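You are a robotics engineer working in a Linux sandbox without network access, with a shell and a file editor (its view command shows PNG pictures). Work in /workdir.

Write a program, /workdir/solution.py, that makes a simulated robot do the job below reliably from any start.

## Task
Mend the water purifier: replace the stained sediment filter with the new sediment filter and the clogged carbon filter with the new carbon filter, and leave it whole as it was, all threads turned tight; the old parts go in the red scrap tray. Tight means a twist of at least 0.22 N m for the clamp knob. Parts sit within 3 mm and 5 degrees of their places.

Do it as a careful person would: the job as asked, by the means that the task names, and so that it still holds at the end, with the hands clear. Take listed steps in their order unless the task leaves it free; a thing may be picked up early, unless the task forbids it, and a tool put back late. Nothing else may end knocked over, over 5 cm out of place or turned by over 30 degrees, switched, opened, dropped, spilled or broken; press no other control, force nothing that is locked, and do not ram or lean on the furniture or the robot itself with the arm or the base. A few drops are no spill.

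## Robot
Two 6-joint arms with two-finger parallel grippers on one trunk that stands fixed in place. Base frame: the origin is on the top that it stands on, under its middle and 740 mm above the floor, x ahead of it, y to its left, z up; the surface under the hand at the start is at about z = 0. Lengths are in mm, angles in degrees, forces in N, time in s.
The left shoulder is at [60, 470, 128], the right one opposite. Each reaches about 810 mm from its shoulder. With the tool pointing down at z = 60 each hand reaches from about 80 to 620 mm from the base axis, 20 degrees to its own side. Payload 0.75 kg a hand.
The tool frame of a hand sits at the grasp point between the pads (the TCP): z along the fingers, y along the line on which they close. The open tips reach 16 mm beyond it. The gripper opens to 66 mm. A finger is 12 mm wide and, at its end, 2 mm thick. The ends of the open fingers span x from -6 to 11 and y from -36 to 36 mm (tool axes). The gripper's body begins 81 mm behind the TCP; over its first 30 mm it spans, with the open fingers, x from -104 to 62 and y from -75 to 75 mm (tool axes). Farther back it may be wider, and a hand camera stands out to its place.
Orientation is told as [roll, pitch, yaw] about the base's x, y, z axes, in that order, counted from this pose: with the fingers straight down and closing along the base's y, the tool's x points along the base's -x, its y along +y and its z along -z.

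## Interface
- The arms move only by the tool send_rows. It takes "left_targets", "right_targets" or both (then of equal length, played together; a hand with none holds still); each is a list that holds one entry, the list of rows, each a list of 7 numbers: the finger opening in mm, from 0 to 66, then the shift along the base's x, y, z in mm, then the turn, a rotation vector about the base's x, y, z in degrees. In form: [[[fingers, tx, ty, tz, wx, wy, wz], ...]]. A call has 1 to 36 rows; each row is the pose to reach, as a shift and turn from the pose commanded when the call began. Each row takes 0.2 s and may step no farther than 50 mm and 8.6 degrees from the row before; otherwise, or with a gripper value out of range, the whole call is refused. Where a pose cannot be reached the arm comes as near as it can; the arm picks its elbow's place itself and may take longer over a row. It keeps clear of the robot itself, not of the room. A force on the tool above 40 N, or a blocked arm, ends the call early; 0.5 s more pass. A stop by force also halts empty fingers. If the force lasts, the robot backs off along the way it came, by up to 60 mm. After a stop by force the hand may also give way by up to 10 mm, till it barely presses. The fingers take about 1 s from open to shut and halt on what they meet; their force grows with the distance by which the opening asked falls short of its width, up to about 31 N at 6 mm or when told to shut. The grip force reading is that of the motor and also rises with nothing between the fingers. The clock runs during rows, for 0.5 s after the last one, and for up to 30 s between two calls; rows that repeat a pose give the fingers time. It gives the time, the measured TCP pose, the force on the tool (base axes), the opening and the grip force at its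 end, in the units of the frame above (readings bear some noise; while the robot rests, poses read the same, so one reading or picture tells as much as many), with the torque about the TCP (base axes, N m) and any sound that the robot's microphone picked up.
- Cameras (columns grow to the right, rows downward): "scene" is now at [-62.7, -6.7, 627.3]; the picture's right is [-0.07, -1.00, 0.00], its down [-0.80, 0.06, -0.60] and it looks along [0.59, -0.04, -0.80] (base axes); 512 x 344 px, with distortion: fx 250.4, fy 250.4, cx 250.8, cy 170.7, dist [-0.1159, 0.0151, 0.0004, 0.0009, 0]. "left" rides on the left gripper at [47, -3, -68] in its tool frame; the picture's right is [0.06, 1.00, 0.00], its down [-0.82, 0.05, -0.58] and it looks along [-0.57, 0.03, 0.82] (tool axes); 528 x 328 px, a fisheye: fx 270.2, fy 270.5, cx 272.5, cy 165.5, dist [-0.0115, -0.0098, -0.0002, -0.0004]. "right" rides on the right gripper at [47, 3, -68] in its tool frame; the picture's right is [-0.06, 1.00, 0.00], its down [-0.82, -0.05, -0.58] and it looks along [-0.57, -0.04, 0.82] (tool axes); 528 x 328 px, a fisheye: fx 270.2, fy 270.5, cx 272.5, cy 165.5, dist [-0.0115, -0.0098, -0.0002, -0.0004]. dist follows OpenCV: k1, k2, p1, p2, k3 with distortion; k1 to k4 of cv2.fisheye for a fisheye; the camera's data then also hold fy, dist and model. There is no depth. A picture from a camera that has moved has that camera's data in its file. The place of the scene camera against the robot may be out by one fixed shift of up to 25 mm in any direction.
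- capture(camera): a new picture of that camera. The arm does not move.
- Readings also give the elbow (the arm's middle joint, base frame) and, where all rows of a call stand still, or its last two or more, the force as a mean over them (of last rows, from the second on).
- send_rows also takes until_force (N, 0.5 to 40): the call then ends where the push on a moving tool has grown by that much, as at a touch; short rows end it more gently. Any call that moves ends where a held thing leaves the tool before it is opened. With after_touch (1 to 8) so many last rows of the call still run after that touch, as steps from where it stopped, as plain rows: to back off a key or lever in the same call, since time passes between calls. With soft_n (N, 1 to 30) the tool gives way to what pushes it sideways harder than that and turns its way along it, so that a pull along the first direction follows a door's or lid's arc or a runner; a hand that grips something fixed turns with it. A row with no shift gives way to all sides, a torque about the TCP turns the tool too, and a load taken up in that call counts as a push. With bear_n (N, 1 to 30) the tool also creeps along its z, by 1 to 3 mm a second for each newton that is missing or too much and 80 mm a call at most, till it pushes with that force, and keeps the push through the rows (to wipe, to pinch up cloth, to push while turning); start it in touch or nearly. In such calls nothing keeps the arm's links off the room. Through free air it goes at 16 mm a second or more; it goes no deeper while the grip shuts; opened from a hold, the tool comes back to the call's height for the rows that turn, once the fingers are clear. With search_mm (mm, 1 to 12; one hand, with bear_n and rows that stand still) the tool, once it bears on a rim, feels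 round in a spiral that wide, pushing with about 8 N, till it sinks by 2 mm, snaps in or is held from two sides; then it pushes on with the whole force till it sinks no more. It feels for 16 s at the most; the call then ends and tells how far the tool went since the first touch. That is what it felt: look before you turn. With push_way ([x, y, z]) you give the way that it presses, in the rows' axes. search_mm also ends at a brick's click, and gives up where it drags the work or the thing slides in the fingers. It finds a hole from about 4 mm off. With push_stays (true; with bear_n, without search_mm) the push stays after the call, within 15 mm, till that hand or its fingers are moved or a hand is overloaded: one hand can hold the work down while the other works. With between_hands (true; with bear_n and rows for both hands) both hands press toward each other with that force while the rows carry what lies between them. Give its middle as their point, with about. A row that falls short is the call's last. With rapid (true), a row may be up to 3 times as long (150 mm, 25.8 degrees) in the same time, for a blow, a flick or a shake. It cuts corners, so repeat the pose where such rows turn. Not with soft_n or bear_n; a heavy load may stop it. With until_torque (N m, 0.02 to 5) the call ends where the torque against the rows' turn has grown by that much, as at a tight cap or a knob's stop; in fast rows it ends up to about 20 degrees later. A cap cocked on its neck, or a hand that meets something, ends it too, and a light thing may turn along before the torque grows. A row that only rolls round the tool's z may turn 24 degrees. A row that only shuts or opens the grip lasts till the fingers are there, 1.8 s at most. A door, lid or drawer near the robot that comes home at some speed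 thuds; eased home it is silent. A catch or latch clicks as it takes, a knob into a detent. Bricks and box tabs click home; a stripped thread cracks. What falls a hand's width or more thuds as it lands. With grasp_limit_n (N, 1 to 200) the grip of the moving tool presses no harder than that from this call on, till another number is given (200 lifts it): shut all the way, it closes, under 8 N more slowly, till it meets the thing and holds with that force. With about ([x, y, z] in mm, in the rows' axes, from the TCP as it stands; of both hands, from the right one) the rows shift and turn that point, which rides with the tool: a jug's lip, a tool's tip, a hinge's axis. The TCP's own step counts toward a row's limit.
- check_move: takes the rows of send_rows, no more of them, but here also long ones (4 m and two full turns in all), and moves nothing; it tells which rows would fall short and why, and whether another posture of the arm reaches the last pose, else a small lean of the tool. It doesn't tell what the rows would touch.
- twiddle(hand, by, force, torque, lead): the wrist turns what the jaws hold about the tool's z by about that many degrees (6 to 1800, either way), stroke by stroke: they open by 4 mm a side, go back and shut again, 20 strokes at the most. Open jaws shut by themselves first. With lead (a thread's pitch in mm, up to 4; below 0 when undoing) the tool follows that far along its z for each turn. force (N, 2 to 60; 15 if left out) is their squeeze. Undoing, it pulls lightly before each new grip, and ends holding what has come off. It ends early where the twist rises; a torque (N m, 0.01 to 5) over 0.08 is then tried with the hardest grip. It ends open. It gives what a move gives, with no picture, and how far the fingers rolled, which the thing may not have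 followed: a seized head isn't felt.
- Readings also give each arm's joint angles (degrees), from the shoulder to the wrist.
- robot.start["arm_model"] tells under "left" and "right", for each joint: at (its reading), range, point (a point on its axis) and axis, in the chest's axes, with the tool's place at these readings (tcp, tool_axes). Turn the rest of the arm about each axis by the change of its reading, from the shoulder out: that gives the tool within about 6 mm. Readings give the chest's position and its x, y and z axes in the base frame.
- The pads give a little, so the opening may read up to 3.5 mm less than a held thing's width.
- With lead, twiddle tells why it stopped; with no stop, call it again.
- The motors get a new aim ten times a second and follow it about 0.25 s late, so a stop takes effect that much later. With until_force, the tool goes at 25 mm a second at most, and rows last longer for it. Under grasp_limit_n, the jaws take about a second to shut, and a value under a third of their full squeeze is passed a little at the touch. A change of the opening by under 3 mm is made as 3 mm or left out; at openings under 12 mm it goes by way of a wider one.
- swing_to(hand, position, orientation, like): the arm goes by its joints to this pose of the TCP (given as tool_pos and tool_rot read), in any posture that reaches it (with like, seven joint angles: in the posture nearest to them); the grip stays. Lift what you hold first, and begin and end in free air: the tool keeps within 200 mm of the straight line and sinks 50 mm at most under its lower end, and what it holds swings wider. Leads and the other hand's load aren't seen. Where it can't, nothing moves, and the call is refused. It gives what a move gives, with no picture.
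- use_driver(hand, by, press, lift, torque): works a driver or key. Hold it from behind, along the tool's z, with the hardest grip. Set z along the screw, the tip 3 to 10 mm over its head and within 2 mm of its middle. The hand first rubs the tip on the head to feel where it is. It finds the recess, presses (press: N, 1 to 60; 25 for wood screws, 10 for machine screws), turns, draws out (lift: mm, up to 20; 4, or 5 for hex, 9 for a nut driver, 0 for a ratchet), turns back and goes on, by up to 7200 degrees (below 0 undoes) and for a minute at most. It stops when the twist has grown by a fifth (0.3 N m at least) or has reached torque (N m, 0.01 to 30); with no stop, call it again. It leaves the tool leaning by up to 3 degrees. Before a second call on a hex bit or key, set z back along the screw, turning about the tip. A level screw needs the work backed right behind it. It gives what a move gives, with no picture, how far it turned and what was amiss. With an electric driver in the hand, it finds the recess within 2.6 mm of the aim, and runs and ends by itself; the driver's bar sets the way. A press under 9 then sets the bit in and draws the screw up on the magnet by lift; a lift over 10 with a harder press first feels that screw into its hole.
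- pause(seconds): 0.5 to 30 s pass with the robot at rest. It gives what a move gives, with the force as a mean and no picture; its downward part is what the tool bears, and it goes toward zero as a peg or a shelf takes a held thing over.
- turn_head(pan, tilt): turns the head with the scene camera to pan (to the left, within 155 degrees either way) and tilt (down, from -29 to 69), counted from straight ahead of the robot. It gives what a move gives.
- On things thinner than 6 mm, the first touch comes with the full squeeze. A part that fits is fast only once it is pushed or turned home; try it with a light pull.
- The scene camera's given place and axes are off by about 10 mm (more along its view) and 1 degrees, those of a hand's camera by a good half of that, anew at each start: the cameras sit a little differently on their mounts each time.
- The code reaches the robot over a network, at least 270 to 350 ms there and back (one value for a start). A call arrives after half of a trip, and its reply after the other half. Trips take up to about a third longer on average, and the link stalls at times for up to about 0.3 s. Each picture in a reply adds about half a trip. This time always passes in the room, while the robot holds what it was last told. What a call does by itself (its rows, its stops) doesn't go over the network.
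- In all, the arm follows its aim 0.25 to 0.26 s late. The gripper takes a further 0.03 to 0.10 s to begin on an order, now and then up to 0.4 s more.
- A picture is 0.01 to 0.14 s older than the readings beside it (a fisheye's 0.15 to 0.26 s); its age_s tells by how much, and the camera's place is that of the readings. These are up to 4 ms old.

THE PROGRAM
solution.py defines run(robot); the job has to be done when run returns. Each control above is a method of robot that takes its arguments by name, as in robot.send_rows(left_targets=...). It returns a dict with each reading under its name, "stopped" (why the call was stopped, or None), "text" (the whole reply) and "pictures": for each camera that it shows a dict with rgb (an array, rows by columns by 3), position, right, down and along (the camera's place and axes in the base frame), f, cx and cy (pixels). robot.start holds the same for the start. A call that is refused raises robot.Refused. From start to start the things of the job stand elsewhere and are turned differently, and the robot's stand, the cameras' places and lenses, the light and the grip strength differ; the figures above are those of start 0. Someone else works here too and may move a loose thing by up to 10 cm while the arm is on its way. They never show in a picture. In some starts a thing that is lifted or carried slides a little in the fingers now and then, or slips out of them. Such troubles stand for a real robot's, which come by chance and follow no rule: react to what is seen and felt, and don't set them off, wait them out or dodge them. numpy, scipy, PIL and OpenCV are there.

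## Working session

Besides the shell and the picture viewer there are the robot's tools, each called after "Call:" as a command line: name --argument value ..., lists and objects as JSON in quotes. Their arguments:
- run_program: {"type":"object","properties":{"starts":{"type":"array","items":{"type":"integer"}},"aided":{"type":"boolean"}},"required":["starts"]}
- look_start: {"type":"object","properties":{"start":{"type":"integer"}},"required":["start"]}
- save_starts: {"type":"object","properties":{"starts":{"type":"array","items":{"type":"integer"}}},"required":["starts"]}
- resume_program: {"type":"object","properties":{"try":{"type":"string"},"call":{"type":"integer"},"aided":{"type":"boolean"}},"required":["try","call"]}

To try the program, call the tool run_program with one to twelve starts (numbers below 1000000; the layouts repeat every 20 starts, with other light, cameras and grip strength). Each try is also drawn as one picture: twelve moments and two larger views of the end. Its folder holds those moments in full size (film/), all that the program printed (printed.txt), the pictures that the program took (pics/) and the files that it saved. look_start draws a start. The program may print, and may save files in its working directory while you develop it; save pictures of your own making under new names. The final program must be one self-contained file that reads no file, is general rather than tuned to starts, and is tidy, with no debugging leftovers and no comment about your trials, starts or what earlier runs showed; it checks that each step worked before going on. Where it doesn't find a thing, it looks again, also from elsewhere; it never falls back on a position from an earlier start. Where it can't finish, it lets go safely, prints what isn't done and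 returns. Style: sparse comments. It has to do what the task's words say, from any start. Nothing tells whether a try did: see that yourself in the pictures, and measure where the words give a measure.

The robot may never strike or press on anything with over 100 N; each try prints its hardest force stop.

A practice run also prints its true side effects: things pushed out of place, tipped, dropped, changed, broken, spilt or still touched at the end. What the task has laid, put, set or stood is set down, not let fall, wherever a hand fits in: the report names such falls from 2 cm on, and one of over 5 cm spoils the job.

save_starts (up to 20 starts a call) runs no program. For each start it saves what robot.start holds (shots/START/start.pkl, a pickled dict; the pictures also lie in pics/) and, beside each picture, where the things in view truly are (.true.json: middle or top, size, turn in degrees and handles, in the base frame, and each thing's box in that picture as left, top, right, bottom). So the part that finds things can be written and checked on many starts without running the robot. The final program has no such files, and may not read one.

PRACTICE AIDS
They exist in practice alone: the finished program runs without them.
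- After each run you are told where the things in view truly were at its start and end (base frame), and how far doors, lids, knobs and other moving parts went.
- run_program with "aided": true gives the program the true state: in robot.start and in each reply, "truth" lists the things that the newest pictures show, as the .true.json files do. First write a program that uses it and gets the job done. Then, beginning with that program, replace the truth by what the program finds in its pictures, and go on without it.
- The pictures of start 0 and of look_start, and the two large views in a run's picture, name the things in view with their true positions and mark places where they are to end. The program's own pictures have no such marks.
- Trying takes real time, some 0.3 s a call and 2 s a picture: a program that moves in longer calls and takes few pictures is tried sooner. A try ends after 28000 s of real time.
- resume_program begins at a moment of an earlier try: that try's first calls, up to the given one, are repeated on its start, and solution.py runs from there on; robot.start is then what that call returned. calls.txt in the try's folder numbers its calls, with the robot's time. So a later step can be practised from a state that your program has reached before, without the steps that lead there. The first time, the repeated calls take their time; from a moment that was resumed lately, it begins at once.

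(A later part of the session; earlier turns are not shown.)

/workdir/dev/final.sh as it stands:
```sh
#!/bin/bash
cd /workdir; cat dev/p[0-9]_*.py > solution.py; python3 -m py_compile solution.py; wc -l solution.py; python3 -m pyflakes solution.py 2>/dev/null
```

```bash
cd /workdir && cat dev/p6_*.py
```

```text
# ---------------------------------------------------------------- the table

class Table:
    """What stands where, and how the hands move things about."""

    def __init__(self, robot):
        self.robot = robot
        readings = dict(robot.start)
        self.hands = {name: Hand(robot, name, readings) for name in SHOULDER}
        self.purifier = Thing('purifier', CLOSED_BODY)
        self.standing, self.reserved, self.seats = [self.purifier], [], {}
        self.scene_shift, self.gaze = np.zeros(3), (0, 0)

    # ------------------------------------------------------------ finding things

    def scene(self):
        picture = Picture(self.robot.capture(camera='scene')['pictures']['scene'])
        picture.pose = shifted(picture.pose, self.scene_shift)
        return picture

    def face(self, pan, tilt):
        if norm(np.subtract(self.gaze, (pan, tilt))) > 0.1:
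            self.robot.turn_head(pan=float(pan), tilt=float(tilt))
            self.gaze = pan, tilt

    def spot(self, picture, thing, radius, lift=0):
        """Search the scene camera's picture for a thing. Gives its pose, or None."""
        T, share, tint = locate(picture, thing.model, inv(picture.pose), thing.pose, radius, lift, 180, 1)
        if share < 0.45 or tint < 0.4:
            return None
        T, eye = picture.pose @ T, picture.pose[:3, 3]
        top = apply(T, Z * thing.model.height)
        level = eye + (top - eye) * (thing.pose[2, 3] + thing.model.height - eye[2]) / (top[2] - eye[2])
        turn = wrap(yaw_of(T) - yaw_of(thing.pose), thing.model.period or 1)
        thing.pose = upright(*level[:2], thing.pose[2, 3], yaw_of(thing.pose) + turn)
        thing.views = {}
        return T

    def find(self, thing, radius=130):
        """Look for a thing with the scene camera, from several directions if need be."""
        self.clear()
        pan = np.clip(heading(thing.pose[:2, 3] + [60, 0]), -70, 70)
        for turn, reach in ((None, radius), ((pan, 62), radius), ((pan / 2, 50), 480), ((35, 62), 480), ((-35, 62), 480)):
            if turn:
                self.face(*turn)
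            if self.spot(self.scene(), thing, reach) is not None:
                return
        thing.astray = thing in self.seats
        raise Trouble(f'the {thing.name} is not to be seen')

    def view(self, hand, point, distance):
        """Bring a hand's camera over a point; farther off, if something is in the way."""
        self.clear(hand)
        while self.room(apply(hand.viewpoint(point, distance), hull(66))) < 25:
            distance += 15
        hand.opening = 66
        hand.travel(hand.viewpoint(point, distance), self.headroom(hand))

    def sight(self, hand, thing):
        """Go and look at a thing from some way off; find it anew if it is not there."""
        hand.recall(self.purifier if thing.astray else thing)
        for distance in (190, 230, 160):
            self.view(hand, thing.summit, distance)
            if hand.look(thing, 55, 15, 8):
                return
            if not thing.astray:
                self.find(thing)
        thing.astray = thing in self.seats
        raise Trouble(f'the {hand.name} hand cannot make out the {thing.name}')

    def nearest(self, point):
        return min(self.hands.values(), key=lambda hand: norm(point - SHOULDER[hand.name]))

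    def outlooks(self, place):
        """Pictures of the table round a place and behind the purifier, each with its camera."""
        self.clear()
        self.face(np.clip(heading(place + 60 * X), -45, 45), 60)
        picture = self.scene()
        yield picture, inv(picture.pose)
        for point in (place, self.purifier.pose[:3, 3] + 110 * X):
            hand = self.nearest(point)
            self.view(hand, point, 340)
            yield hand.picture(), hand.mount @ inv(hand.pose)

    def hunt(self, picture, camera, thing, place):
        """The poses in which a thing may lie round a place on the table, or on the purifier; the likeliest first."""
        model, bare = thing.own, copy.copy(picture)
        for other in self.standing:
            hide_shapes(bare, [shape for shape in other.model.shapes if shape.solid], camera @ other.pose)
        found = []
        for lean in thing.leans:
            found += scour(bare, model, camera, model.stance(place, lean), 320, 0)
            if not (lean and model.period):
                found += scour(picture, model, camera, model.stance((self.purifier.pose @ self.seats[thing])[:3, 3], lean), 90, 18)
        return [T for _, T in sorted(found, key=lambda fit: -fit[0])]

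    def search(self, thing):
        """Find a stray thing, however it lies. A close look decides between the likely places and stances."""
        place = thing.pose[:3, 3] * [1, 1, 0]
        for outlook in self.outlooks(place):
            guesses, fits = self.hunt(*outlook, thing, place), []
            while guesses and len(fits) < 3 and not any(fit.share > 0.7 and fit.tint > 0.7 for fit in fits):
                top = thing.own.summit(guesses[0])
                here = [norm(thing.own.summit(T) - top) < 70 for T in guesses]
                hand = self.nearest(top)
                hand.recall(self.purifier)
                self.view(hand, top, 200)
                picture = hand.picture()
                fit = max((hand.measure(picture, thing, T, 40, 15, 15) for T in itertools.compress(guesses, here)), key=merit)
                fits.append(fit._replace(pose=hand.pose @ inv(hand.mount) @ fit.pose))
                guesses = [T for T, tried in zip(guesses, here) if not tried]
            thing.pose, share, tint = max(fits, key=merit)
            if share > 0.55 and tint > 0.45:
                return
        thing.pose = pose(place)
        raise Trouble(f'the {thing.name} is not to be found')

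    # ------------------------------------------------------------ room

    def headroom(self, hand):
        """The TCP's height at which the hand and its load pass over everything."""
        return (hand.grasp[2, 3] if hand.held else 16) + self.purifier.model.height + 25

    def clear(self, but=None):
        for hand in self.hands.values():
            rest = np.array([250, hand.side * 400, 300])
            if hand is not but and norm(hand.pose[:3, 3] - rest) > 40:
                R = rot(-Z * bearing(hand.name, hand.pose[:3, 3])) @ hand.pose[:3, :3] if hand.held else DOWN
                hand.travel(pose(rest, rot(Z * bearing(hand.name, rest)) @ R), self.headroom(hand))

    def gaps(self, points, but=None):
        """For each solid on the table, the points' level distances from it and the height of its top."""
        for thing in self.standing:
            shapes = [(thing.pose, shape) for shape in thing.own.shapes if thing is not but]
            shapes += [(thing.pose @ at, shape) for part, at in thing.parts.items() if part is not but for shape in part.own.shapes]
            for T, shape in shapes:
                yield np.maximum(shape.gap(apply(inv(T), points)), 0), T[2, 3] + shape.z1

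    def room(self, points, but=None):
        return np.min([np.hypot(gap, np.maximum(points[..., 2] - top, 0)).min(-1) for gap, top in self.gaps(points, but)], 0)

    def costs(self, hand, thing, tools):
        """How awkward it is to hold a thing in each of these tool poses. Over AWKWARD it cannot be done."""
        outside = hull(thing.top.opening)
        points = outside @ tools[:, :3, :3].transpose(0, 2, 1) + tools[:, None, :3, 3]
        room = np.min([self.room(points, thing), *(shape.gap(points).min(1) for shape in ROBOT)], 0)
        angles = np.array([joints(hand.name, T) for T in tools])
        spin = np.abs([spin_of(hand.name, T) for T in tools])
        lean = np.degrees(np.arccos(np.clip(-tools[:, 2, 2], -1, 1)))
        faults = [5 * (3 - room), 3 * (np.minimum(0.15 * norm(outside - PAD, axis=1), 12) - points[..., 2]).max(1),
                  np.maximum(JOINT_RANGE[0] - angles, angles - JOINT_RANGE[1]).max(1), lean - 55, (spin - 75) / 20,
                  [SLACK - slack(hand.name, shifted(T, Z * 30)) for T in tools]]
        return np.maximum(20 - room, 0) + 0.08 * spin + 0.4 * lean + 3 * np.maximum(faults, 0).sum(0)

    def hold_costs(self, hand, thing, place, grip=None):
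        tools = place @ (grip or thing.top).holds
        return self.costs(hand, thing, tools.reshape(-1, 4, 4)).reshape(tools.shape[:2])

    def turn_costs(self, thing):
        """A round thing may be set down turned by any of TURNS; a square one by quarters, but rather not."""
        return np.where(YAWS % 90, np.inf, 6 * (YAWS > 0)) if thing.own.period else 0 * YAWS

    def choose(self, hand, thing, goal):
        """The best way to take a thing, as (cost, grip, tool pose in its frame): from below, or so as to suit a goal."""
        grip = thing.under if goal is None else thing.top
        costs = self.hold_costs(hand, thing, self.pose_of(thing), grip)
        if goal is not None:
            there = self.hold_costs(hand, thing, goal)
            there = np.min([np.roll(there, -i, 0) + cost for i, cost in enumerate(self.turn_costs(thing))], 0)
            costs = 0.85 * np.maximum(costs, there) + 0.15 * np.minimum(costs, there)
        return costs.min(), grip, grip.holds[np.unravel_index(costs.argmin(), costs.shape)]

    def facing(self, hand, place):
        """The turn with which the held thing is best brought to a place."""
        return TURNS[np.argmin(self.costs(hand, hand.held, place @ TURNS @ inv(hand.grasp)) + self.turn_costs(hand.held))]

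    def best_hand(self, thing, place):
        return min(self.hands.values(), key=lambda hand: self.hold_costs(hand, thing, place).min())

    def free_places(self, thing, hands):
        """Places on the table near the robot and in reach of these hands, and their merits; the roomiest first."""
        ways = circle(1, 0, 36)[:, :2]
        outlines = [apply(other.pose, other.own.corners) for other in self.standing + self.reserved if other is not thing]
        outlines += [shape.corners() for shape in ROBOT]
        bounds = [(outline[:, :2] @ ways.T).max(0) for outline in outlines]
        places = np.array([(x, y) for x in range(20, 360, 10) for y in range(-400, 401, 10)], float)
        reach = np.array([norm(places - SHOULDER[hand.name][:2], axis=1) for hand in hands])
        strain = np.interp(reach, [120, 240, 560, 610, 900], [120, 0, 0, 12, 600]).sum(0) + 0.03 * places[:, 0]
        if len(set(hands)) > 1:
            strain += np.maximum(150 - norm(places, axis=1), 0)
        spans = [(apply(turn, thing.own.shapes[0].corners())[:, :2] @ ways.T).min(0) for turn in TURNS]
        room = np.array([np.min([(places @ ways.T + span - bound).max(1) for bound in bounds], 0) for span in spans])
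        merits = np.minimum(room, (45 if thing.own.period else 60) + room / 10) - strain - 1000 * (room < 10)
        if room.max() < 10:
            raise Trouble(f'there is no room to put the {thing.name} down')
        ranks = np.unique(np.geomspace(1, 6000, 900).astype(int))
        turns, spots = np.unravel_index(np.argsort(-merits, None)[ranks], merits.shape)
        return np.array([upright(*places[i], 0, YAWS[k]) for k, i in zip(turns, spots)]), merits[turns, spots]

    def carry(self, hand, target):
        """Take the load to a tool pose, low over the table but clear of all that stands on it."""
        start, outside = hand.pose, hand.outside
        shares = np.linspace(0, 1, 31)
        straight = np.array([between(hand.name, start, target, s) for s in shares])
        aside = unit(np.cross(Z, (target - start)[:3, 3]))
        routes = []
        for bulge in range(-180, 181, 30):
            way = straight.copy()
            way[:, :3, 3] = (way[:, :3, 3] + np.outer(np.sin(np.pi * shares), aside * bulge)) * [1, 1, 0]
            points = outside @ way[:, :3, :3].transpose(0, 2, 1) + way[:, None, :3, 3]
            ground = np.max([top * (gap < 20) for gap, top in self.gaps(points)], 0)
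            floor = (ground + 20 - points[..., 2]).max(1)
            floor[[0, -1]] = np.maximum(floor[[0, -1]], [start[2, 3], target[2, 3]])
            run = np.cumsum([0, *norm(np.diff(way[:, :3, 3], axis=0), axis=1)])
            way[:, 2, 3] = (floor - 1.3 * np.abs(run[:, None] - run)).max(1)
            trespass = np.maximum(35 - np.min([shape.gap(points).min(1) for shape in ROBOT], 0), 0)
            trespass += np.maximum(way[:, 0, 3] - max(start[0, 3], target[0, 3]) - 15, 0) + np.maximum(-way[:, 0, 3], 0)
            trespass += [max(SLACK / 2 - slack(hand.name, T), 0) / 4 for T in way]
            routes.append((run[-1] * (100 + (way[:, 2, 3] + points[..., 2].min(1)).mean()) / 100 + 2 * trespass.sum(), way))
        way = min(routes, key=lambda route: route[0])[1]
        hand.go(target, 30, via=[hand.reachable(T) for T in way])

    # ------------------------------------------------------------ taking and putting

    def host(self, thing):
        return next((other for other in self.standing if thing in other.parts), thing)

    def pose_of(self, thing):
        host = self.host(thing)
        return host.pose @ host.parts.get(thing, np.eye(4))

    def close_in(self, hand, thing, grip, hold):
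        """Bring the open fingers round a thing, measuring on the way."""
        target = lambda: self.pose_of(thing) @ hold
        hand.grip, hand.opening = grip, grip.opening
        first = target() @ pose(-Z * (grip.over + 28))
        hand.go(first, 20, via=[hand.reachable(shifted(first, Z * np.clip(hand.pose[2, 3] - first[2, 3], 0, 60)))])
        for _ in range(4):
            if not hand.look(self.host(thing), 18, 8, 5):
                raise Trouble(f'the {thing.name} is not where it was seen')
            if grip.width < 15:  # a wall leaves the fingers room enough, and cannot be measured from nearer
                return hand.settle(target(), 2, 2, step=10)
            above = target() @ pose(-Z * (grip.over + 15))
            if norm(difference(above, hand.pose)[:2]) < 2.5:
                break
            hand.settle(above, 1.5, 2)
        for _ in range(4):
            hand.settle(target(), 1.1, 3, step=8)
            if not hand.look(self.host(thing), 6, 4, 2):
                raise Trouble(f'the {thing.name} is not where it was seen')
            if norm((target() - hand.pose)[:2, 3]) < 2.4 and abs((target() - hand.pose)[2, 3]) < 4.4:
                return
        raise Trouble(f'the {hand.name} hand does not get to the {thing.name}')

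    def seize(self, hand, thing, hold):
        hand.fingers(0)
        if abs(hand.width - hand.grip.width) > 4.5:
            raise Trouble(f'the fingers did not close on the {thing.name}')
        thing.pose = self.pose_of(thing)
        grasp = inv(hand.pose) @ thing.pose
        hand.held, hand.grasp = thing, shifted(grasp, -Y * apply(grasp @ hold, PAD)[1])
        self.forget(thing)

    def forget(self, thing):
        self.host(thing).parts.pop(thing, None)
        self.standing = [other for other in self.standing if other is not thing]
        thing.views = {}

    def lift(self, hand, by):
        hand.go(shifted(hand.pose, Z * by), 7)

    def set_down(self, hand, place):
        thing = hand.held
        self.carry(hand, shifted(place, Z * 30) @ inv(hand.grasp))
        hand.inspect()
        hand.go(shifted(place, Z * 16) @ inv(hand.grasp), 8)
        before, left = np.inf, self.bear(hand, place, 11)
        while before - left > 1.5 and left > -15:
            before, left = left, self.bear(hand, place, 6)
        if left > 15:
            raise Trouble(f'the {thing.name} does not come down')
        T = hand.pose @ hand.grasp
        hand.rise += place[2, 3] - T[2, 3]
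        thing.pose, thing.astray = upright(*T[:2, 3], place[2, 3], yaw_of(T)), hand.grip is thing.under
        self.standing.append(thing)
        hand.release()
        hand.look(thing)

    def park(self, hand, *others):
        """Set the load down on a free place, where the other hands can reach it too."""
        places, merits = self.free_places(hand.held, [hand, *others])
        places = places @ hand.held.own.stance(np.zeros(3), 180 if hand.grip is hand.held.under else 0)
        self.set_down(hand, places[np.argmax(merits - self.costs(hand, hand.held, places @ inv(hand.grasp)))])

    def pick(self, hand, thing, goal):
        """Take a thing up in a way that suits the place where it is to go."""
        self.sight(hand, self.host(thing))
        cost, grip, hold = self.choose(hand, thing, goal)
        if cost > AWKWARD:
            raise Trouble(f'the {hand.name} hand has no way to take the {thing.name}')
        self.close_in(hand, thing, grip, hold)
        self.seize(hand, thing, hold)
        self.extract(hand)

    def extract(self, hand):
        """Lift the load clear of where it stands; a filter is also drawn out from among the others."""
        foot = (hand.pose @ hand.grasp - self.purifier.pose)[:3, 3]
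        inside = norm(foot[:2]) < 70
        self.lift(hand, hand.held.depth if inside else 24)
        if inside and foot[2] < 70:
            hand.go(shifted(hand.pose, foot * [0.8, 0.8, 0]), 15)

    def put_aside(self, hand, thing, *others):
        self.pick(hand, thing, self.free_places(thing, [hand, *others])[0][0])
        self.park(hand, *others)

    def fetch(self, hand, thing, goal):
        """Get a thing into a hand that is to bring it to the goal. If it stands badly for that, it is moved first."""
        other = self.best_hand(thing, self.pose_of(thing))
        apart = max(self.hold_costs(other, thing, self.pose_of(thing)).min(), self.hold_costs(hand, thing, goal).min())
        if self.choose(hand, thing, goal)[0] > min(apart + (14 if thing.own.period else 6), AWKWARD):
            self.put_aside(other, thing, hand)
        self.pick(hand, thing, goal)

    def bear(self, hand, seat, rows, force=3, stir=0.0, twist=0.0, **options):
        """Let the load sink onto what is under it, stirring and twisting it if asked. Gives its height over the seat."""
        start = hand.pose
        middle = (start @ hand.grasp)[:3, 3]
        path = []
        for i in range(rows):
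            size = np.sin(np.pi * (i + 1) / rows)
            aside = rot(Z * 55 * i) @ X * stir * size
            path.append(shifted(turned(rot(Z * twist * size * np.sin(0.6 * i)), middle) @ start, aside))
        hand.send(path, bear_n=force, push_way=[0, 0, -1], **options)
        return (hand.pose @ hand.grasp)[2, 3] - seat[2, 3]

    def sink(self, hand, seat, rim):
        """Ease the load down into its seat. If it misses the way in, it stops rim above it. Tells whether it went home."""
        left = (hand.pose @ hand.grasp)[2, 3] - seat[2, 3]
        left, searched = self.bear(hand, seat, min(int(left / 2.2) + 3, 30)), False
        for _ in range(5):
            if left < min(rim / 2, 4):
                return True
            before, left = left, self.bear(hand, seat, 20, 5, 2.5, 4 if left < 12 and hand.held.own.period else 0)
            if before - left < 1.5 and left > min(rim / 2, 4):
                if searched or left < rim - 4:
                    return False
                left, searched = self.bear(hand, seat, 3, 4, search_mm=6), True
                hand.send([hand.pose] * 6, soft_n=2)
        return False


    # ------------------------------------------------------------ mishaps

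    def hand_over(self, giver):
        """Pass a thing that is held from below to the other hand, which takes it by its top. Gives that hand."""
        thing, taker = giver.held, self.hands[OTHER[giver.name]]
        level = pose(R=align(-Z, -giver.side * Y) @ DOWN)
        self.carry(giver, shifted(level, MEETING - apply(level @ giver.grasp, thing.own.middle)))
        thing.pose = giver.pose @ giver.grasp
        target = holding(apply(thing.pose, Z * thing.contact), heading(-thing.pose[:3, 2]), 66)
        hold = inv(thing.pose) @ target
        taker.recall(self.purifier)
        taker.go(target @ pose(-Z * 110))
        if not any(taker.look(thing, radius, 25, 15) for radius in (18, 55)):
            raise Trouble(f'the {taker.name} hand cannot make out the {thing.name}')
        self.close_in(taker, thing, thing.top, hold)
        self.seize(taker, thing, hold)
        giver.release()
        self.clear(taker)
        return taker

    def rescue(self, thing):
        """Find a stray thing and stand it on a free place. One without an underside to grip may stand on either end."""
        self.forget(thing)
        self.search(thing)
        upturned = thing.under and lean_of(thing.pose) > 125
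        ends = [thing.pose] + [thing.pose @ pose(Z * thing.own.height) @ FLIP] * (not thing.under)
        options = []
        for hand, thing.pose in itertools.product(self.hands.values(), ends):
            goal = None if upturned else self.free_places(thing, [hand])[0][0]
            options.append((self.choose(hand, thing, goal)[0], hand, thing.pose, goal))
        _, hand, thing.pose, goal = min(options, key=lambda option: option[0])
        self.pick(hand, thing, goal)
        self.park(self.hand_over(hand) if upturned else hand)

    def free_hands(self):
        """Draw the empty hands back, and put down what the others hold."""
        for hand in sorted(self.hands.values(), key=lambda hand: bool(hand.held)):
            if hand.held:
                self.extract(hand)
                self.park(hand)
            elif hand.grip:
                hand.release()
            self.clear(self.hands[OTHER[hand.name]])
```

```bash
cd /workdir && cat dev/p7_*.py
```

```text
# ---------------------------------------------------------------- the job

class Job(Table):
    def __init__(self, robot):
        super().__init__(robot)
        self.cover = Thing('cover', COVER, 68, 34, 62, (0, 90, 164, 180), under_grip((70.5, 0, 24), 7, 60))
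        self.knob = Thing('clamp knob', KNOB, 9, 34, 30, (0, 90, 180), under_grip((0, 0, 13), 34, 13))
        self.head = Thing('filter head', HEAD, 22, 40, 66, (0, 166, 180), under_grip((38, 38, 4), 54, 10))
        self.old = {'sediment': Thing('stained sediment filter', filter_model('brown'), 78, 44, 32),
                    'carbon': Thing('clogged carbon filter', filter_model('dark'), 78, 44, 32)}
        self.new = {'sediment': Thing('new sediment filter', filter_model('white'), 78, 44, 32),
                    'carbon': Thing('new carbon filter', filter_model('blue'), 78, 44, 32)}
        self.scrap = Thing('scrap tray', tray_model('red', 30))
        self.spares = Thing('spares tray', tray_model('purple', 13))
        self.seats = {self.head: pose(HEAD_SEAT), self.knob: pose(KNOB_SEAT), self.cover: pose(COVER_SEAT)}
        self.purifier.parts = dict(self.seats)
        self.seats.update({filters[kind]: pose(SOCKETS[kind]) for filters in (self.old, self.new) for kind in filters})
        self.standing += [self.scrap, self.spares, *self.new.values()]
        self.surveyed = self.oriented = self.tight = False

    def survey(self):
        """Find everything. What a hand's camera shows of the purifier corrects the scene camera's place."""
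        purifier = self.purifier
        self.clear()
        for hand in self.hands.values():
            hand.calibrate()
        self.find(purifier, 480)
        self.near, self.far = sorted(self.hands.values(), key=lambda hand: norm(purifier.pose[:3, 3] - SHOULDER[hand.name]))
        self.sight(self.near, purifier)
        self.clear()
        seen = self.spot(self.scene(), copy.copy(purifier), 70, 40)
        if seen is None or norm((purifier.pose - seen)[:3, 3] + self.scene_shift) > 55:
            raise Trouble('the cameras disagree about the purifier')
        self.scene_shift += (purifier.pose - seen)[:3, 3]
        for thing in (self.scrap, self.spares):
            self.find(thing, 480)
        for thing in self.new.values():
            thing.pose = shifted(self.spares.pose, Z * 4)
            self.find(thing)
        self.head.pose = self.free_places(self.head, [self.near])[0][0]
        self.reserved, self.surveyed = [self.head], True

    def remove_cover(self):
        self.put_aside(self.far, self.cover)

    def at_knob(self, hand, spin):
        """The tool pose round the knob, finger tips just over the head, with the wrist rolled by spin."""
        point = apply(self.purifier.pose, (KNOB_SEAT + self.purifier.parts[self.knob][:3, 3]) / 2 + Z * self.knob.contact)
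        yaw = bearing(hand.name, point)
        return pose(point, pointing(yaw, hand.tilt_for(point, yaw))) @ pose(-Z * PAD[2], rot(Z * spin))

    def knob_height(self, hand):
        """Measure the knob's lift off its seat, against the head."""
        picture, seat = hand.picture(), self.purifier.parts[self.knob]
        if not any(hand.look(self.purifier, *search, picture) for search in ((6, 4, 2), (18, 8, 12))):
            raise Trouble('the clamp knob cannot be made out')
        camera = hand.mount @ inv(hand.pose)
        guesses = [camera @ self.purifier.pose @ seat @ pose(Z * dz) for dz in (0, -2.5, 2.5)]
        T = max((refine(picture, KNOB.edges, G, G, [1, 1, 5, 0.1, 0.1, 0.01]) for G in guesses), key=lambda fit: fit[1])[0]
        return (inv(camera @ self.purifier.pose) @ T)[2, 3] - KNOB_SEAT[2]

    def take_knob(self, hand, spin):
        """Roll the open hand to spin and shut it on the knob. Gives the knob's lift off its seat."""
        hand.roll(hand.pose, spin - hand.spin)
        for _ in range(6):
            height = self.knob_height(hand)
            if (np.abs(difference(self.at_knob(hand, spin), hand.pose)[:3]) > [1.8, 1.8, 4.8]).any():
                hand.settle(self.at_knob(hand, spin), 1.1, 3, step=6)
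                continue
            hand.fingers(0)
            if abs(hand.width - self.knob.top.width) < 3:
                return height
            hand.fingers(52)
            hand.go(shifted(hand.pose, Z * 4))
        raise Trouble('the fingers do not close on the clamp knob')

    def reach_knob(self, hand):
        self.sight(hand, self.purifier)
        point = apply(self.pose_of(self.knob), Z * self.knob.contact)
        yaw = bearing(hand.name, point)
        self.close_in(hand, self.knob, self.knob.top, inv(self.pose_of(self.knob)) @ holding(point, yaw, hand.tilt_for(point, yaw)))

    def unscrew(self):
        hand, parts = self.near, self.purifier.parts
        self.reach_knob(hand)
        for _ in range(14):
            expected = parts[self.knob][2, 3] - KNOB_SEAT[2]
            height = (self.take_knob(hand, SWEEP / 2) + expected) / 2 + PITCH * SWEEP / 360
            hand.roll(hand.pose, -SWEEP, PITCH * SWEEP / 360)
            parts[self.knob] = pose(KNOB_SEAT + Z * min(height, THREAD))
            if height > THREAD - 0.5 and self.comes_off(hand):
                hand.roll(hand.pose, SWEEP / 2)
                self.park(hand)
                return
            hand.fingers(52)
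        raise Trouble('the clamp knob does not come off')

    def comes_off(self, hand):
        """Pull lightly at the knob, and lift it off if it follows."""
        start, grasp = hand.pose, inv(hand.pose) @ self.pose_of(self.knob)
        seat = self.purifier.parts.pop(self.knob)
        hand.held, hand.grasp = self.knob, grasp
        hand.send([start] * 11, bear_n=2, push_way=[0, 0, 1])
        picture = hand.picture()
        hand.inspect(picture)
        hand.look(self.purifier, 8, 14, 4, picture)
        gap = (hand.pose @ hand.grasp)[2, 3] - KNOB_SEAT[2]
        if gap > THREAD + 4:
            self.lift(hand, max(34 - gap, 1))
            return True
        hand.go(start, 3)
        hand.held, self.purifier.parts[self.knob] = None, seat
        return False

    def remove_head(self):
        self.reserved = []
        self.put_aside(self.near, self.head)

    def orient(self):
        """Tell by the filters' colours which way round the open purifier stands."""
        hand, purifier = self.near, self.purifier
        purifier.own, purifier.parts = OPEN_BODY, {old: self.seats[old] for old in self.old.values()}
        hand.recall(purifier)
        hand.travel(hand.viewpoint(apply(purifier.pose, Z * 126), 200), self.headroom(hand))
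        picture, camera = hand.picture(), hand.mount @ inv(hand.pose)
        turns = [pose(R=rot(Z * yaw)) for yaw in (0, 90, 180, 270)]
        fits = [locate(picture, purifier.model, camera, purifier.pose @ turn, 20, 8, 5, 4) for turn in turns]
        turn = turns[np.argmax([share + tint for _, share, tint in fits])]
        purifier.pose, purifier.views = purifier.pose @ turn, {}
        for part in (self.head, self.cover):
            self.seats[part] = inv(turn) @ self.seats[part]
        if not hand.look(purifier, 20, 8, 5, picture):
            raise Trouble('the open purifier cannot be made out')
        self.oriented = True

    def scrap_place(self, hand):
        """A corner of the scrap tray: the farthest one, or the one opposite what is already in it."""
        corners = [self.scrap.pose @ pose((x, y, 4)) for x in (-28, 28) for y in (-28, 28)]
        shunned = [self.pose_of(part)[:3, 3] for part in self.scrap.parts] or [SHOULDER[hand.name]]
        return max(corners, key=lambda corner: min(norm(corner[:3, 3] - at) for at in shunned))

    def discard(self, old):
        hand = self.best_hand(old, self.scrap.pose @ pose(Z * 4))
        self.fetch(hand, old, self.scrap_place(hand))
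        hand.recall(self.scrap)
        for _ in range(3):
            place = self.scrap.pose @ pose(Z * 59)
            place = shifted(place, -(rot(Z * bearing(hand.name, place[:3, 3])) @ X) * 65)
            self.carry(hand, place @ self.facing(hand, place) @ inv(hand.grasp))
            if hand.look(self.scrap, 55, 0, 8):
                place = self.scrap_place(hand)
                self.set_down(hand, place @ self.facing(hand, place))
                self.standing.remove(old)
                self.scrap.parts[old] = inv(self.scrap.pose) @ old.pose
                return
            self.find(self.scrap)
        raise Trouble('the scrap tray cannot be made out')

    def toward(self, hand, seat):
        """A function that gives the tool pose which holds the load some way off its seat."""
        hand.recall(self.purifier)
        turn = self.facing(hand, self.purifier.pose @ seat)
        return lambda by: self.purifier.pose @ shifted(seat, by) @ turn @ inv(hand.grasp)

    def line_up(self, hand, at, height):
        """Hold the load at a height over its seat, measuring both."""
        for _ in range(4):
            hand.settle(at(Z * height), 0.8, 2, step=12)
            picture = hand.picture()
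            hand.inspect(picture)
            if not hand.look(self.purifier, 8, 5, 3, picture):
                raise Trouble('the purifier cannot be made out')
            if norm((at(Z * height) - hand.pose)[:2, 3]) < 1.2:
                break

    def insert(self, new):
        purifier, seat = self.purifier, self.seats[new]
        hand = self.best_hand(new, purifier.pose @ seat)
        self.fetch(hand, new, purifier.pose @ seat)
        at = self.toward(hand, seat)
        self.carry(hand, at(seat[:3, 3] * [0.8, 0.8, 0] + Z * 34))
        if not hand.look(purifier, 25, 10, 6):
            raise Trouble('the purifier is not where it was seen')
        for _ in range(3):
            self.line_up(hand, at, 24)
            if self.sink(hand, purifier.pose @ seat, 12):
                purifier.parts[new] = seat
                hand.release()
                hand.look(purifier)
                return
        raise Trouble(f'the {new.name} does not go into its socket')

    def behold(self):
        """Measure the purifier by the scene camera. Gives the camera's direction and the purifier's pose in its frame."""
        self.clear()
        self.face(heading(self.purifier.pose[:2, 3] + [60, 0]), 55)
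        picture = self.scene()
        seen = self.spot(picture, copy.copy(self.purifier), 40, 15)
        if seen is None:
            raise Trouble('the purifier is not where it was seen')
        return self.gaze, inv(picture.pose) @ seen

    def trace(self, view, part, guess, spread, hand=None):
        """Fit the head or the cover to the scene camera's picture. The poses are in the purifier's frame."""
        gaze, camera = view
        self.face(*gaze)
        picture = self.scene()
        if hand:
            hide_hull(picture, apply(camera @ guess @ inv(hand.grasp), jaws(hand.width)))
        guess, edges = camera @ guess, (COVER_OUTLINE if part is self.cover else part.own).edges
        fits = [refine(picture, edges, T, guess, spread, (4, 3, 2, 2)) for _, T in slide(picture, edges, guess, 14, 4)]
        T, share, _ = max(fits, key=lambda fit: fit[1])
        if share < 0.45:
            raise Trouble(f'the {part.name} cannot be made out over the purifier')
        return inv(camera) @ T

    def guide(self, hand, view):
        """Place the purifier under a load that hides it from the hand's camera."""
        guess = inv(self.purifier.pose) @ hand.pose @ hand.grasp
        seen = self.trace(view, hand.held, guess, [12, 12, 0.8 if hand.held is self.cover else 0.1, 0.01, 0.01, 4], hand)
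        hand.adopt(self.purifier, hand.grasp @ inv(seen))

    def work_in(self, hand, at, rim):
        """Lower the load past the rim of its seat, circling and twisting a little so that it finds the way in."""
        heights = np.interp(range(36), [0, 11], [(hand.pose - at(Z * 0))[2, 3], rim - 10])
        sizes = np.sin(np.interp(range(36), [6, 35], [0, np.pi]))
        path = [at(Z * height + rot(Z * 40 * i) @ X * 4.5 * size) @ hand.grasp @ pose(R=rot(Z * 3 * size * np.sin(1.1 * i))) @ inv(hand.grasp)
                for i, (height, size) in enumerate(zip(heights, sizes))]
        hand.send(hand.shaken(path, np.interp(range(36), [29, 34], [0.7, 0])))

    def fit(self, hand, part, heights, rim):
        """Bring the head or the cover down onto the purifier, guided by the scene camera."""
        purifier, seat = self.purifier, self.seats[part]
        view = self.behold()
        self.fetch(hand, part, shifted(purifier.pose @ seat, Z * 52))
        hand.inspect()
        at = self.toward(hand, seat)
        self.carry(hand, at(Z * 68))
        for _ in range(4):
            hand.inspect()
            self.guide(hand, view)
            for height in heights:
                for _ in range(3):
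                    hand.settle(at(Z * height), 0.8, 2, step=8)
                    self.guide(hand, view)
                    off = difference(at(Z * height) @ hand.grasp, hand.pose @ hand.grasp)
                    if norm(off[:2]) < 1.8 and norm(off[3:]) < 1.5:
                        break
            self.work_in(hand, at, rim)
            if self.sink(hand, purifier.pose @ seat, rim) if part is self.head else self.bear(hand, purifier.pose @ seat, 5) < 2.8:
                part.pose, part.astray = purifier.pose @ seat, True
                hand.release()
                self.clear()
                play = 0.3 if part is self.head else 8
                off = difference(seat, self.trace(view, part, seat, [play, play, 4, 3, 3, 4]))
                if (np.abs(off) > [3.5, 3.5, 4, 2.5, 2.5, 4]).any():
                    raise Trouble(f'the {part.name} sits askew')
                purifier.parts[part], part.astray = seat, False
                return
            hand.go(at(Z * 60), 7)
        raise Trouble(f'the {part.name} does not go on')

    def fit_head(self):
        self.fit(self.near, self.head, [52], 40)
        self.purifier.own, self.purifier.parts = CLOSED_BODY, {self.head: self.purifier.parts[self.head]}

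    def fit_cover(self):
        self.fit(self.far, self.cover, [52, 20], 7)

    def fit_knob(self):
        hand, purifier, seat = self.near, self.purifier, pose(KNOB_SEAT + Z * THREAD)
        self.fetch(hand, self.knob, purifier.pose @ seat)
        hand.inspect()
        at = self.toward(hand, seat)
        self.carry(hand, at(Z * 30))
        if not hand.look(purifier, 25, 10, 6):
            raise Trouble('the purifier is not where it was seen')
        self.line_up(hand, at, 15)
        if not self.sink(hand, purifier.pose @ seat, 6.5):
            raise Trouble('the clamp knob does not go onto its rod')
        hand.held, purifier.parts[self.knob] = None, seat
        hand.fingers(52)

    def tighten(self):
        """Screw the knob down, then turn it on in small steps until its twist is well past tight."""
        hand, parts = self.near, self.purifier.parts
        if norm((hand.pose - self.at_knob(hand, 0))[:3, 3]) > 15:
            self.reach_knob(hand)
        twist = lambda: -hand.read('torque') @ hand.pose[:3, 2]
        running = [0.1]
        for _ in range(14):
            height = (self.take_knob(hand, -SWEEP / 2) + parts[self.knob][2, 3] - KNOB_SEAT[2]) / 2
            stopped = hand.roll(hand.pose, SWEEP, rate=20 if height > 2 else 12, bear_n=2, push_way=[0, 0, -1], until_torque=0.15)['stopped']
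            height -= PITCH * (SWEEP / 2 + hand.spin) / 360
            parts[self.knob] = pose(KNOB_SEAT + Z * max(height, 0))
            if not stopped:
                running.append(twist())
            while stopped and height < 2 and hand.spin < SWEEP / 2:
                if twist() > np.median(running) + TWIST:
                    self.tight = True
                    break
                hand.roll(hand.pose, 7)
            hand.fingers(52)
            if self.tight:
                self.lift(hand, 40)
                hand.roll(hand.pose, -hand.spin)
                hand.grip = None
                return
        raise Trouble('the clamp knob does not get tight')

    def steps(self):
        """The steps in their order: what each is to achieve, how it is done, and whether that is so now."""
        fitted = lambda part: part in self.purifier.parts
        aside = lambda part: part in self.standing
        yield 'find the parts', self.survey, lambda: self.surveyed
        yield 'take the cover off', self.remove_cover, lambda: aside(self.cover)
        yield 'unscrew the clamp knob', self.unscrew, lambda: aside(self.knob)
        yield 'take the filter head off', self.remove_head, lambda: aside(self.head)
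        yield 'find the old filters', self.orient, lambda: self.oriented
        for old, new in zip(self.old.values(), self.new.values()):
            yield f'scrap the {old.name}', functools.partial(self.discard, old), lambda old=old: old in self.scrap.parts
            yield f'fit the {new.name}', functools.partial(self.insert, new), functools.partial(fitted, new)
        yield 'put the filter head back', self.fit_head, lambda: fitted(self.head)
        yield 'put the clamp knob back', self.fit_knob, lambda: fitted(self.knob)
        yield 'tighten the clamp knob', self.tighten, lambda: self.tight
        yield 'put the cover back', self.fit_cover, lambda: fitted(self.cover)

    def recover(self):
        """After a mishap: free the hands, stand up what has fallen, and measure the purifier anew."""
        self.free_hands()
        for thing in self.seats:
            if thing.astray:
                self.rescue(thing)
        if self.head in self.standing and not self.oriented:
            self.purifier.own, self.purifier.parts = STRIPPED_BODY, {}
        if self.surveyed:
            self.sight(self.near, self.purifier)

    def attempt(self, what, step, done=lambda: False, mend=lambda: None):
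        """Try a step a few times, mending what went wrong in between. Tells whether it worked."""
        for number in range(5):
            try:
                if number:
                    mend()
                if not done():
                    step()
                return True
            except (Trouble, self.robot.Refused) as trouble:
                print(f'Trying to {what}: {trouble}.')
        return False

    def work(self):
        steps = list(self.steps())
        while steps and self.attempt(*steps[0], self.recover):
            steps.pop(0)
        self.attempt('free the hands', self.free_hands)
        print('Not done: ' + '; '.join(what for what, *_ in steps) + '.' if steps else 'The purifier is mended.')


def run(robot):
    Job(robot).work()
```

```bash
cd /workdir && cat dev/dbg.py dev/g4.py dev/g2.py dev/sum.sh dev/pr.sh dev/ov.py dev/sub.py
```

```text
# ---- practice scaffolding
import pickle,base64,sys,io,time
np.set_printoptions(precision=1,suppress=True,linewidth=200)
FITS=[]
class Spy:
    def __init__(s,r,n0=0):
        s.r=r; s.start=r.start; s.Refused=r.Refused; s.log=[]; s.n0=n0; s.truth={t['name']:t for t in r.start.get('truth',[])}; s.last=dict(r.start)
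    def __getattr__(s,n):
        if n.startswith('__'): raise AttributeError(n)
        f=getattr(s.r,n)
        def g(**k):
            drop=n=='send_rows' and dropping(k)
            o=f(**k); s.last.update(o)
            if drop:
                s.log.append((n,k,o)); k={drop:[[[0.]*7]*3]}; o=f(**k); s.last.update(o)
            if n=='capture': s.truth={t['name']:t for t in o.get('truth',[])}
            s.log.append((n,k,o))
            if o.get('stopped'): print('      STOP',s.n,o['stopped'][:110])
            for w in ('thud','click','crack'):
                if w in o.get('text',''): print('      SOUND',s.n,[l for l in o['text'].split('\n') if w in l])
            return o
        return g
    @property
    def n(s): return s.n0+len(s.log)
    def tr(s,*names):
        return ' '.join(f"{n.split()[0][:4]}{n.split()[1][:4]}{[int(v) for v in t['centre']]}y{t.get('yaw') or 0:.0f}t{t.get('tilt')}" for n,t in s.truth.items() if any(k in n for k in names) and 'centre' in t)
PLAN={}; SPY=None; DROPS={}; JOB=[]
def dropping(k):
    key=next(x for x in k if 'targets' in x); h=JOB[0].hands[key.split('_')[0]]
    if not h.held or not DROPS.get(h.held.name) or len(k)>1: return
    rows=np.array(k[key][0]); run=np.cumsum(norm(np.diff(rows[:,1:4],axis=0,prepend=0),axis=1)); D=DROPS[h.held.name]
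    if run[-1]<D[0]: D[0]-=run[-1]; return
    i=int(np.argmax(run>=D.pop(0))); rows=np.vstack([rows,[rows[-1]]*3])[:min(i+3,36)]; rows[i:,0]=66; k[key]=[rows.tolist()]; print('   DROP',h.held.name); return key
def show(h,tag=''):
    T=h.pose
    print('   ',tag,'#%d t%.0f'%(SPY.n,h.readings['time_s']),h.name,T[:3,3],'z',T[:3,2]*57.3,'q6',h.read('joint angles')[6],'F',h.read('contact_force'),'Tz %.2f'%h.read('torque')[2],'w',h.width)
_locate=locate
LAST=[0,0]
def locate(picture,model,camera,guess,*a):
    t=time.time(); o=_locate(picture,model,camera,guess,*a); LAST[:]=o[1],o[2],time.time()-t
    FITS.append((SPY.n,picture.rgb.astype('u1'),np.packbits(picture.clear),{k:getattr(picture,k) for k in('focal','centre','dist','fisheye','pose','size')},[(type(x).__name__,vars(x)) for x in model.shapes],model.spots,model.period,camera,guess,a,tuple(o)))
    return o
_look=Hand.look
def look(h,thing,*a,**k):
    G=thing.pose; ok=_look(h,thing,*a,**k); W=thing.pose
    key={'purifier':['cover','head','knob'] if len(thing.parts)>2 else ['head','knob','water']}.get(thing.name,[thing.name])
    print(f"      look #{SPY.n} {h.name[0]} {thing.name} {'ok' if ok else 'FAIL'} q{LAST[0]:.2f} c{LAST[1]:.2f} {LAST[2]:.1f}s",*((apply(W,thing.own.middle),'l%.0f'%lean_of(W),'d',difference(G,W)) if thing.astray else (W[:2,3],'y%.1f'%yaw_of(W),'d',W[:2,3]-G[:2,3],'skew',rotvec(h.skew)[:2],'rise %.1f'%h.rise)),SPY.tr(*key))
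    return ok
Hand.look=look
_inspect=Hand.inspect
def inspect(h,*a,**k):
    ok=_inspect(h,*a,**k); W=h.pose@h.grasp
    print(f"      inspect #{SPY.n} {h.held.name} {'ok' if ok else 'FAIL'}",h.grasp[:3,3],'axis',h.grasp[:2,2]*57.3,'at',W[:3,3],'y%.1f'%yaw_of(W),SPY.tr(h.held.name))
    return ok
Hand.inspect=inspect
_spot=Table.spot
def spot(j,p,thing,*a,**k):
    o=_spot(j,p,thing,*a,**k); print(f"      spot #{SPY.n} {thing.name} {'FAIL' if o is None else 'ok'} q{LAST[0]:.2f} c{LAST[1]:.2f} {LAST[2]:.1f}s",thing.pose[:3,3],'y%.0f'%yaw_of(thing.pose),SPY.tr(thing.name)); return o
Table.spot=spot
_send=Hand.send
def send(h,*a,**k):
    th=h.held
    try: return _send(h,*a,**k)
    except Trouble:
        print('SLIP',SPY.n,th.name,'at',th.pose[:3,3],'t=%.0f'%SPY.last['time_s'],(SPY.log[-1][2]['stopped'] or '')[:60],'w',h.width); raise
Hand.send=send
_search=Table.search
def search(j,th):
    t=time.time()
    try: _search(j,th)
    finally: print('   SEARCH #%d %.0fs'%(SPY.n,time.time()-t),th.name,apply(th.pose,th.own.middle),'lean %.0f'%lean_of(th.pose),SPY.tr(th.name))
Table.search=search
_measure=Hand.measure
def measure(h,p,th,G,r,*a):
    o=_measure(h,p,th,G,r,*a)
    if r==40: T=h.pose@inv(h.mount)@o[0]; print('        try #%d'%SPY.n,apply(G,th.own.middle),'l%.0f'%lean_of(G),'->',apply(T,th.own.middle),'l%.0f q%.2f c%.2f'%(lean_of(T),o[1],o[2]))
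    return o
Hand.measure=measure
def _traced(name):
    f=getattr(Job,name)
    def g(j,h,*a,**k):
        o=f(j,h,*a,**k); show(h,name+(' %.1f'%o if isinstance(o,float) else '')); return o
    setattr(Job,name,g)
for _n in ('close_in','seize','bear','lift','carry'): _traced(_n)
_guide=Job.guide
def guide(j,h,v):
    G=inv(j.purifier.pose)@h.pose@h.grasp; _guide(j,h,v); T=inv(j.purifier.pose)@h.pose@h.grasp; q=0; s=j.seats[h.held]; t={n.split()[-1]:v for n,v in SPY.truth.items()}; tr=''
    if 'purifier' in t and h.held.name.split()[-1] in t:
        P=t['purifier']; L=t[h.held.name.split()[-1]]; c=np.array(P['centre'])-rot(Z*P['yaw'])@[28,0,0]
        tr=((rot(-Z*P['yaw'])@(np.array(L['centre'])-c))[:2],L['centre'][2]-s[2,3]-(39 if h.held is j.cover else 16.5),'y%.0f t%d'%(wrap(L['yaw']-P['yaw']),L['tilt']))
    print('      guide #%d q%.2f'%(SPY.n,q),'guess',(G-s)[:3,3],'seen',(T-s)[:3,3],'y%.1f'%wrap(yaw_of(T)-yaw_of(s)),'lean',T[:2,2]*57.3,'true',*tr)
Job.guide=guide
_choose=Table.choose
def choose(j,h,thing,goal):
    t=time.time(); c,g,H=_choose(j,h,thing,goal); T=j.pose_of(thing)@H
    print('      choose',h.name,thing.name,'cost %.0f spin %.0f lean %.0f %.1fs'%(c,spin_of(h.name,T),180-lean_of(T),time.time()-t)); return c,g,H
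Table.choose=choose
class _P(pickle.Pickler):
    def persistent_id(s,o):
        if isinstance(o,Spy): return 'robot'
        if o is SPY.readings: return 'readings'
        if isinstance(o,type) and o.__name__ in ('Job','Hand','Thing','Grip','Model','Box','Cylinder'): return 'class '+o.__name__
        if isinstance(o,Model):
            for k,v in globals().items():
                if v is o: return 'class '+k
class _U(pickle.Unpickler):
    def persistent_load(s,i): return SPY if i=='robot' else SPY.readings if i=='readings' else globals()[i[6:]]
def checkpoint(job,name):
    with open(f'ck_{name}_{SPY.n}.pkl','wb') as f: _P(f).dump(job)
    print(f'== {name} done at call {SPY.n}, t={SPY.last["time_s"]:.0f}')
def begin(robot):
    global SPY
    SPY=Spy(robot,globals().get('CALL0',0))
    if 'STATE' in globals():
        SPY.readings=dict(robot.start); JOB.append(_U(io.BytesIO(base64.b64decode(STATE))).load()); return JOB[0]
    job=Job(SPY); JOB.append(job); SPY.readings=job.hands['left'].readings; return job
def finish():
    pickle.dump([(n,k,{a:b for a,b in o.items() if a!='pictures' or KEEP or k.get('camera')=='scene'}) for n,k,o in SPY.log],open('log.pkl','wb')); pickle.dump(FITS,open('fits.pkl','wb'))
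KEEP=False
_recover=Job.recover
def recover(j):
    checkpoint(j,'trouble'); _recover(j); checkpoint(j,'recovered')
Job.recover=recover
def full(job,first=0,last=99):
    try:
        for i,s in enumerate(job.steps()):
            if i<first or i>last: continue
            DROPS.clear()
            if i in PLAN: DROPS[PLAN[i][0]]=[PLAN[i][1]]; print('PLAN',i,PLAN[i])
            if not job.attempt(*s,job.recover): print('GAVE UP',s[0]); break
            checkpoint(job,'s%d'%i)
        else: print('ALL DONE')
        job.attempt('free the hands',job.free_hands)
    finally: finish(); print('.'*2500)
def renew(job):
    class R:
        start={}
    H=Hand; globals()['Hand']=lambda *a:None; new=Job(R); globals()['Hand']=H
    for a,b in zip([job.cover,job.head,job.knob,*job.old.values(),*job.new.values()],[new.cover,new.head,new.knob,*new.old.values(),*new.new.values()]):
        for h in job.hands.values():
            if h.grip is a.top: h.grip=b.top
            elif h.grip is a.under and h.grip: h.grip=b.under
        for k in 'own contact depth leans top under'.split(): setattr(a,k,getattr(b,k))
def run(robot):
    job=begin(robot); rng=np.random.default_rng(int(robot.start['pictures']['scene']['rgb'].sum()))
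    names={1:'cover',2:'clamp knob',3:'filter head',5:'stained sediment filter',6:'new sediment filter',7:'clogged carbon filter',8:'new carbon filter',9:'filter head',10:'clamp knob',12:'cover'}
    for i,n in names.items():
        if i in globals().get('ONLY',names): PLAN[i]=(n,round(rng.uniform(30,160)))
    full(job,globals().get('FIRST',0),globals().get('LAST_STEP',99))
def run(robot):
    job=begin(robot); renew(job)
    try:
        try: job.recover()
        except Trouble as e: print('TROUBLE',e); checkpoint(job,'again')
        job.clear(); job.scene(); print(SPY.tr(''))
    finally: finish(); print('.'*2500)
#!/bin/bash
for r in /workdir/runs/$1_*; do echo "--- $(basename $r)"; grep -aE "^(SLIP|Trying|GAVE|ALL DONE|   SEARCH|Traceback|[A-Za-z]*Error|== recovered|Not done|The purifier)|STOP.*limit|STOP.*block" $r/printed.txt | sed 's/ filter//g; s/\[ */[/g; s/  */ /g; s/ done at call//; s/slipped out of the fingers/slipped/' | grep -v "slipped\.$" | cut -c1-150; done
#!/bin/bash
# pr.sh run [from] [to] : printed lines, shortened
sed -n "/${2:-.}/,/${3:-ZZZZ}/p" /workdir/runs/$1/printed.txt | sed 's/watepuri\[[^]]*\]y[-0-9]*t[0-9]* //; s/^ *//; s/ filter//; s/: the force on the tool changed.*//; s/\[ */[/g; s/  */ /g' | grep -v "^\.\.\.\.\." | cut -c1-${W:-170}
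# ov.py cols scale run:call ...
exec(open('/workdir/dev/tools.py').read())
ims=[];C={}
for a in sys.argv[3:]:
    r,ns=a.split(':')
    F=C.setdefault(r,None) or fits(r); C[r]=F
    for n in ns.split(','):
        p,m,cam,g,args,o=F[int(n)][-1]
        im=draw(canvas(p,float(sys.argv[2]),.55),p,m,o[0]); cv2.putText(im,f'{r[4:]} #{n} q{o[1]:.2f} c{o[2]:.2f}',(5,15),0,.5,(0,255,255),1); ims.append(im)
sheet(ims,int(sys.argv[1]))
def sub(f,a,b,n=1):
    f='/workdir/dev/'+f; s=open(f).read(); assert s.count(a)>=1,(f,a); open(f,'w').write(s.replace(a,b,n))
def cut(f,a,b,new):
    """replace from the start of a up to (not including) b"""
    f='/workdir/dev/'+f; s=open(f).read(); i=s.index(a); j=s.index(b,i+1) if b else len(s); open(f,'w').write(s[:i]+new+s[j:])
```

```bash
cd /workdir && dev/final.sh && mkdir -p old/c4 && cp dev/p[0-9]_*.py old/c4/
```

```text
1654 solution.py
```

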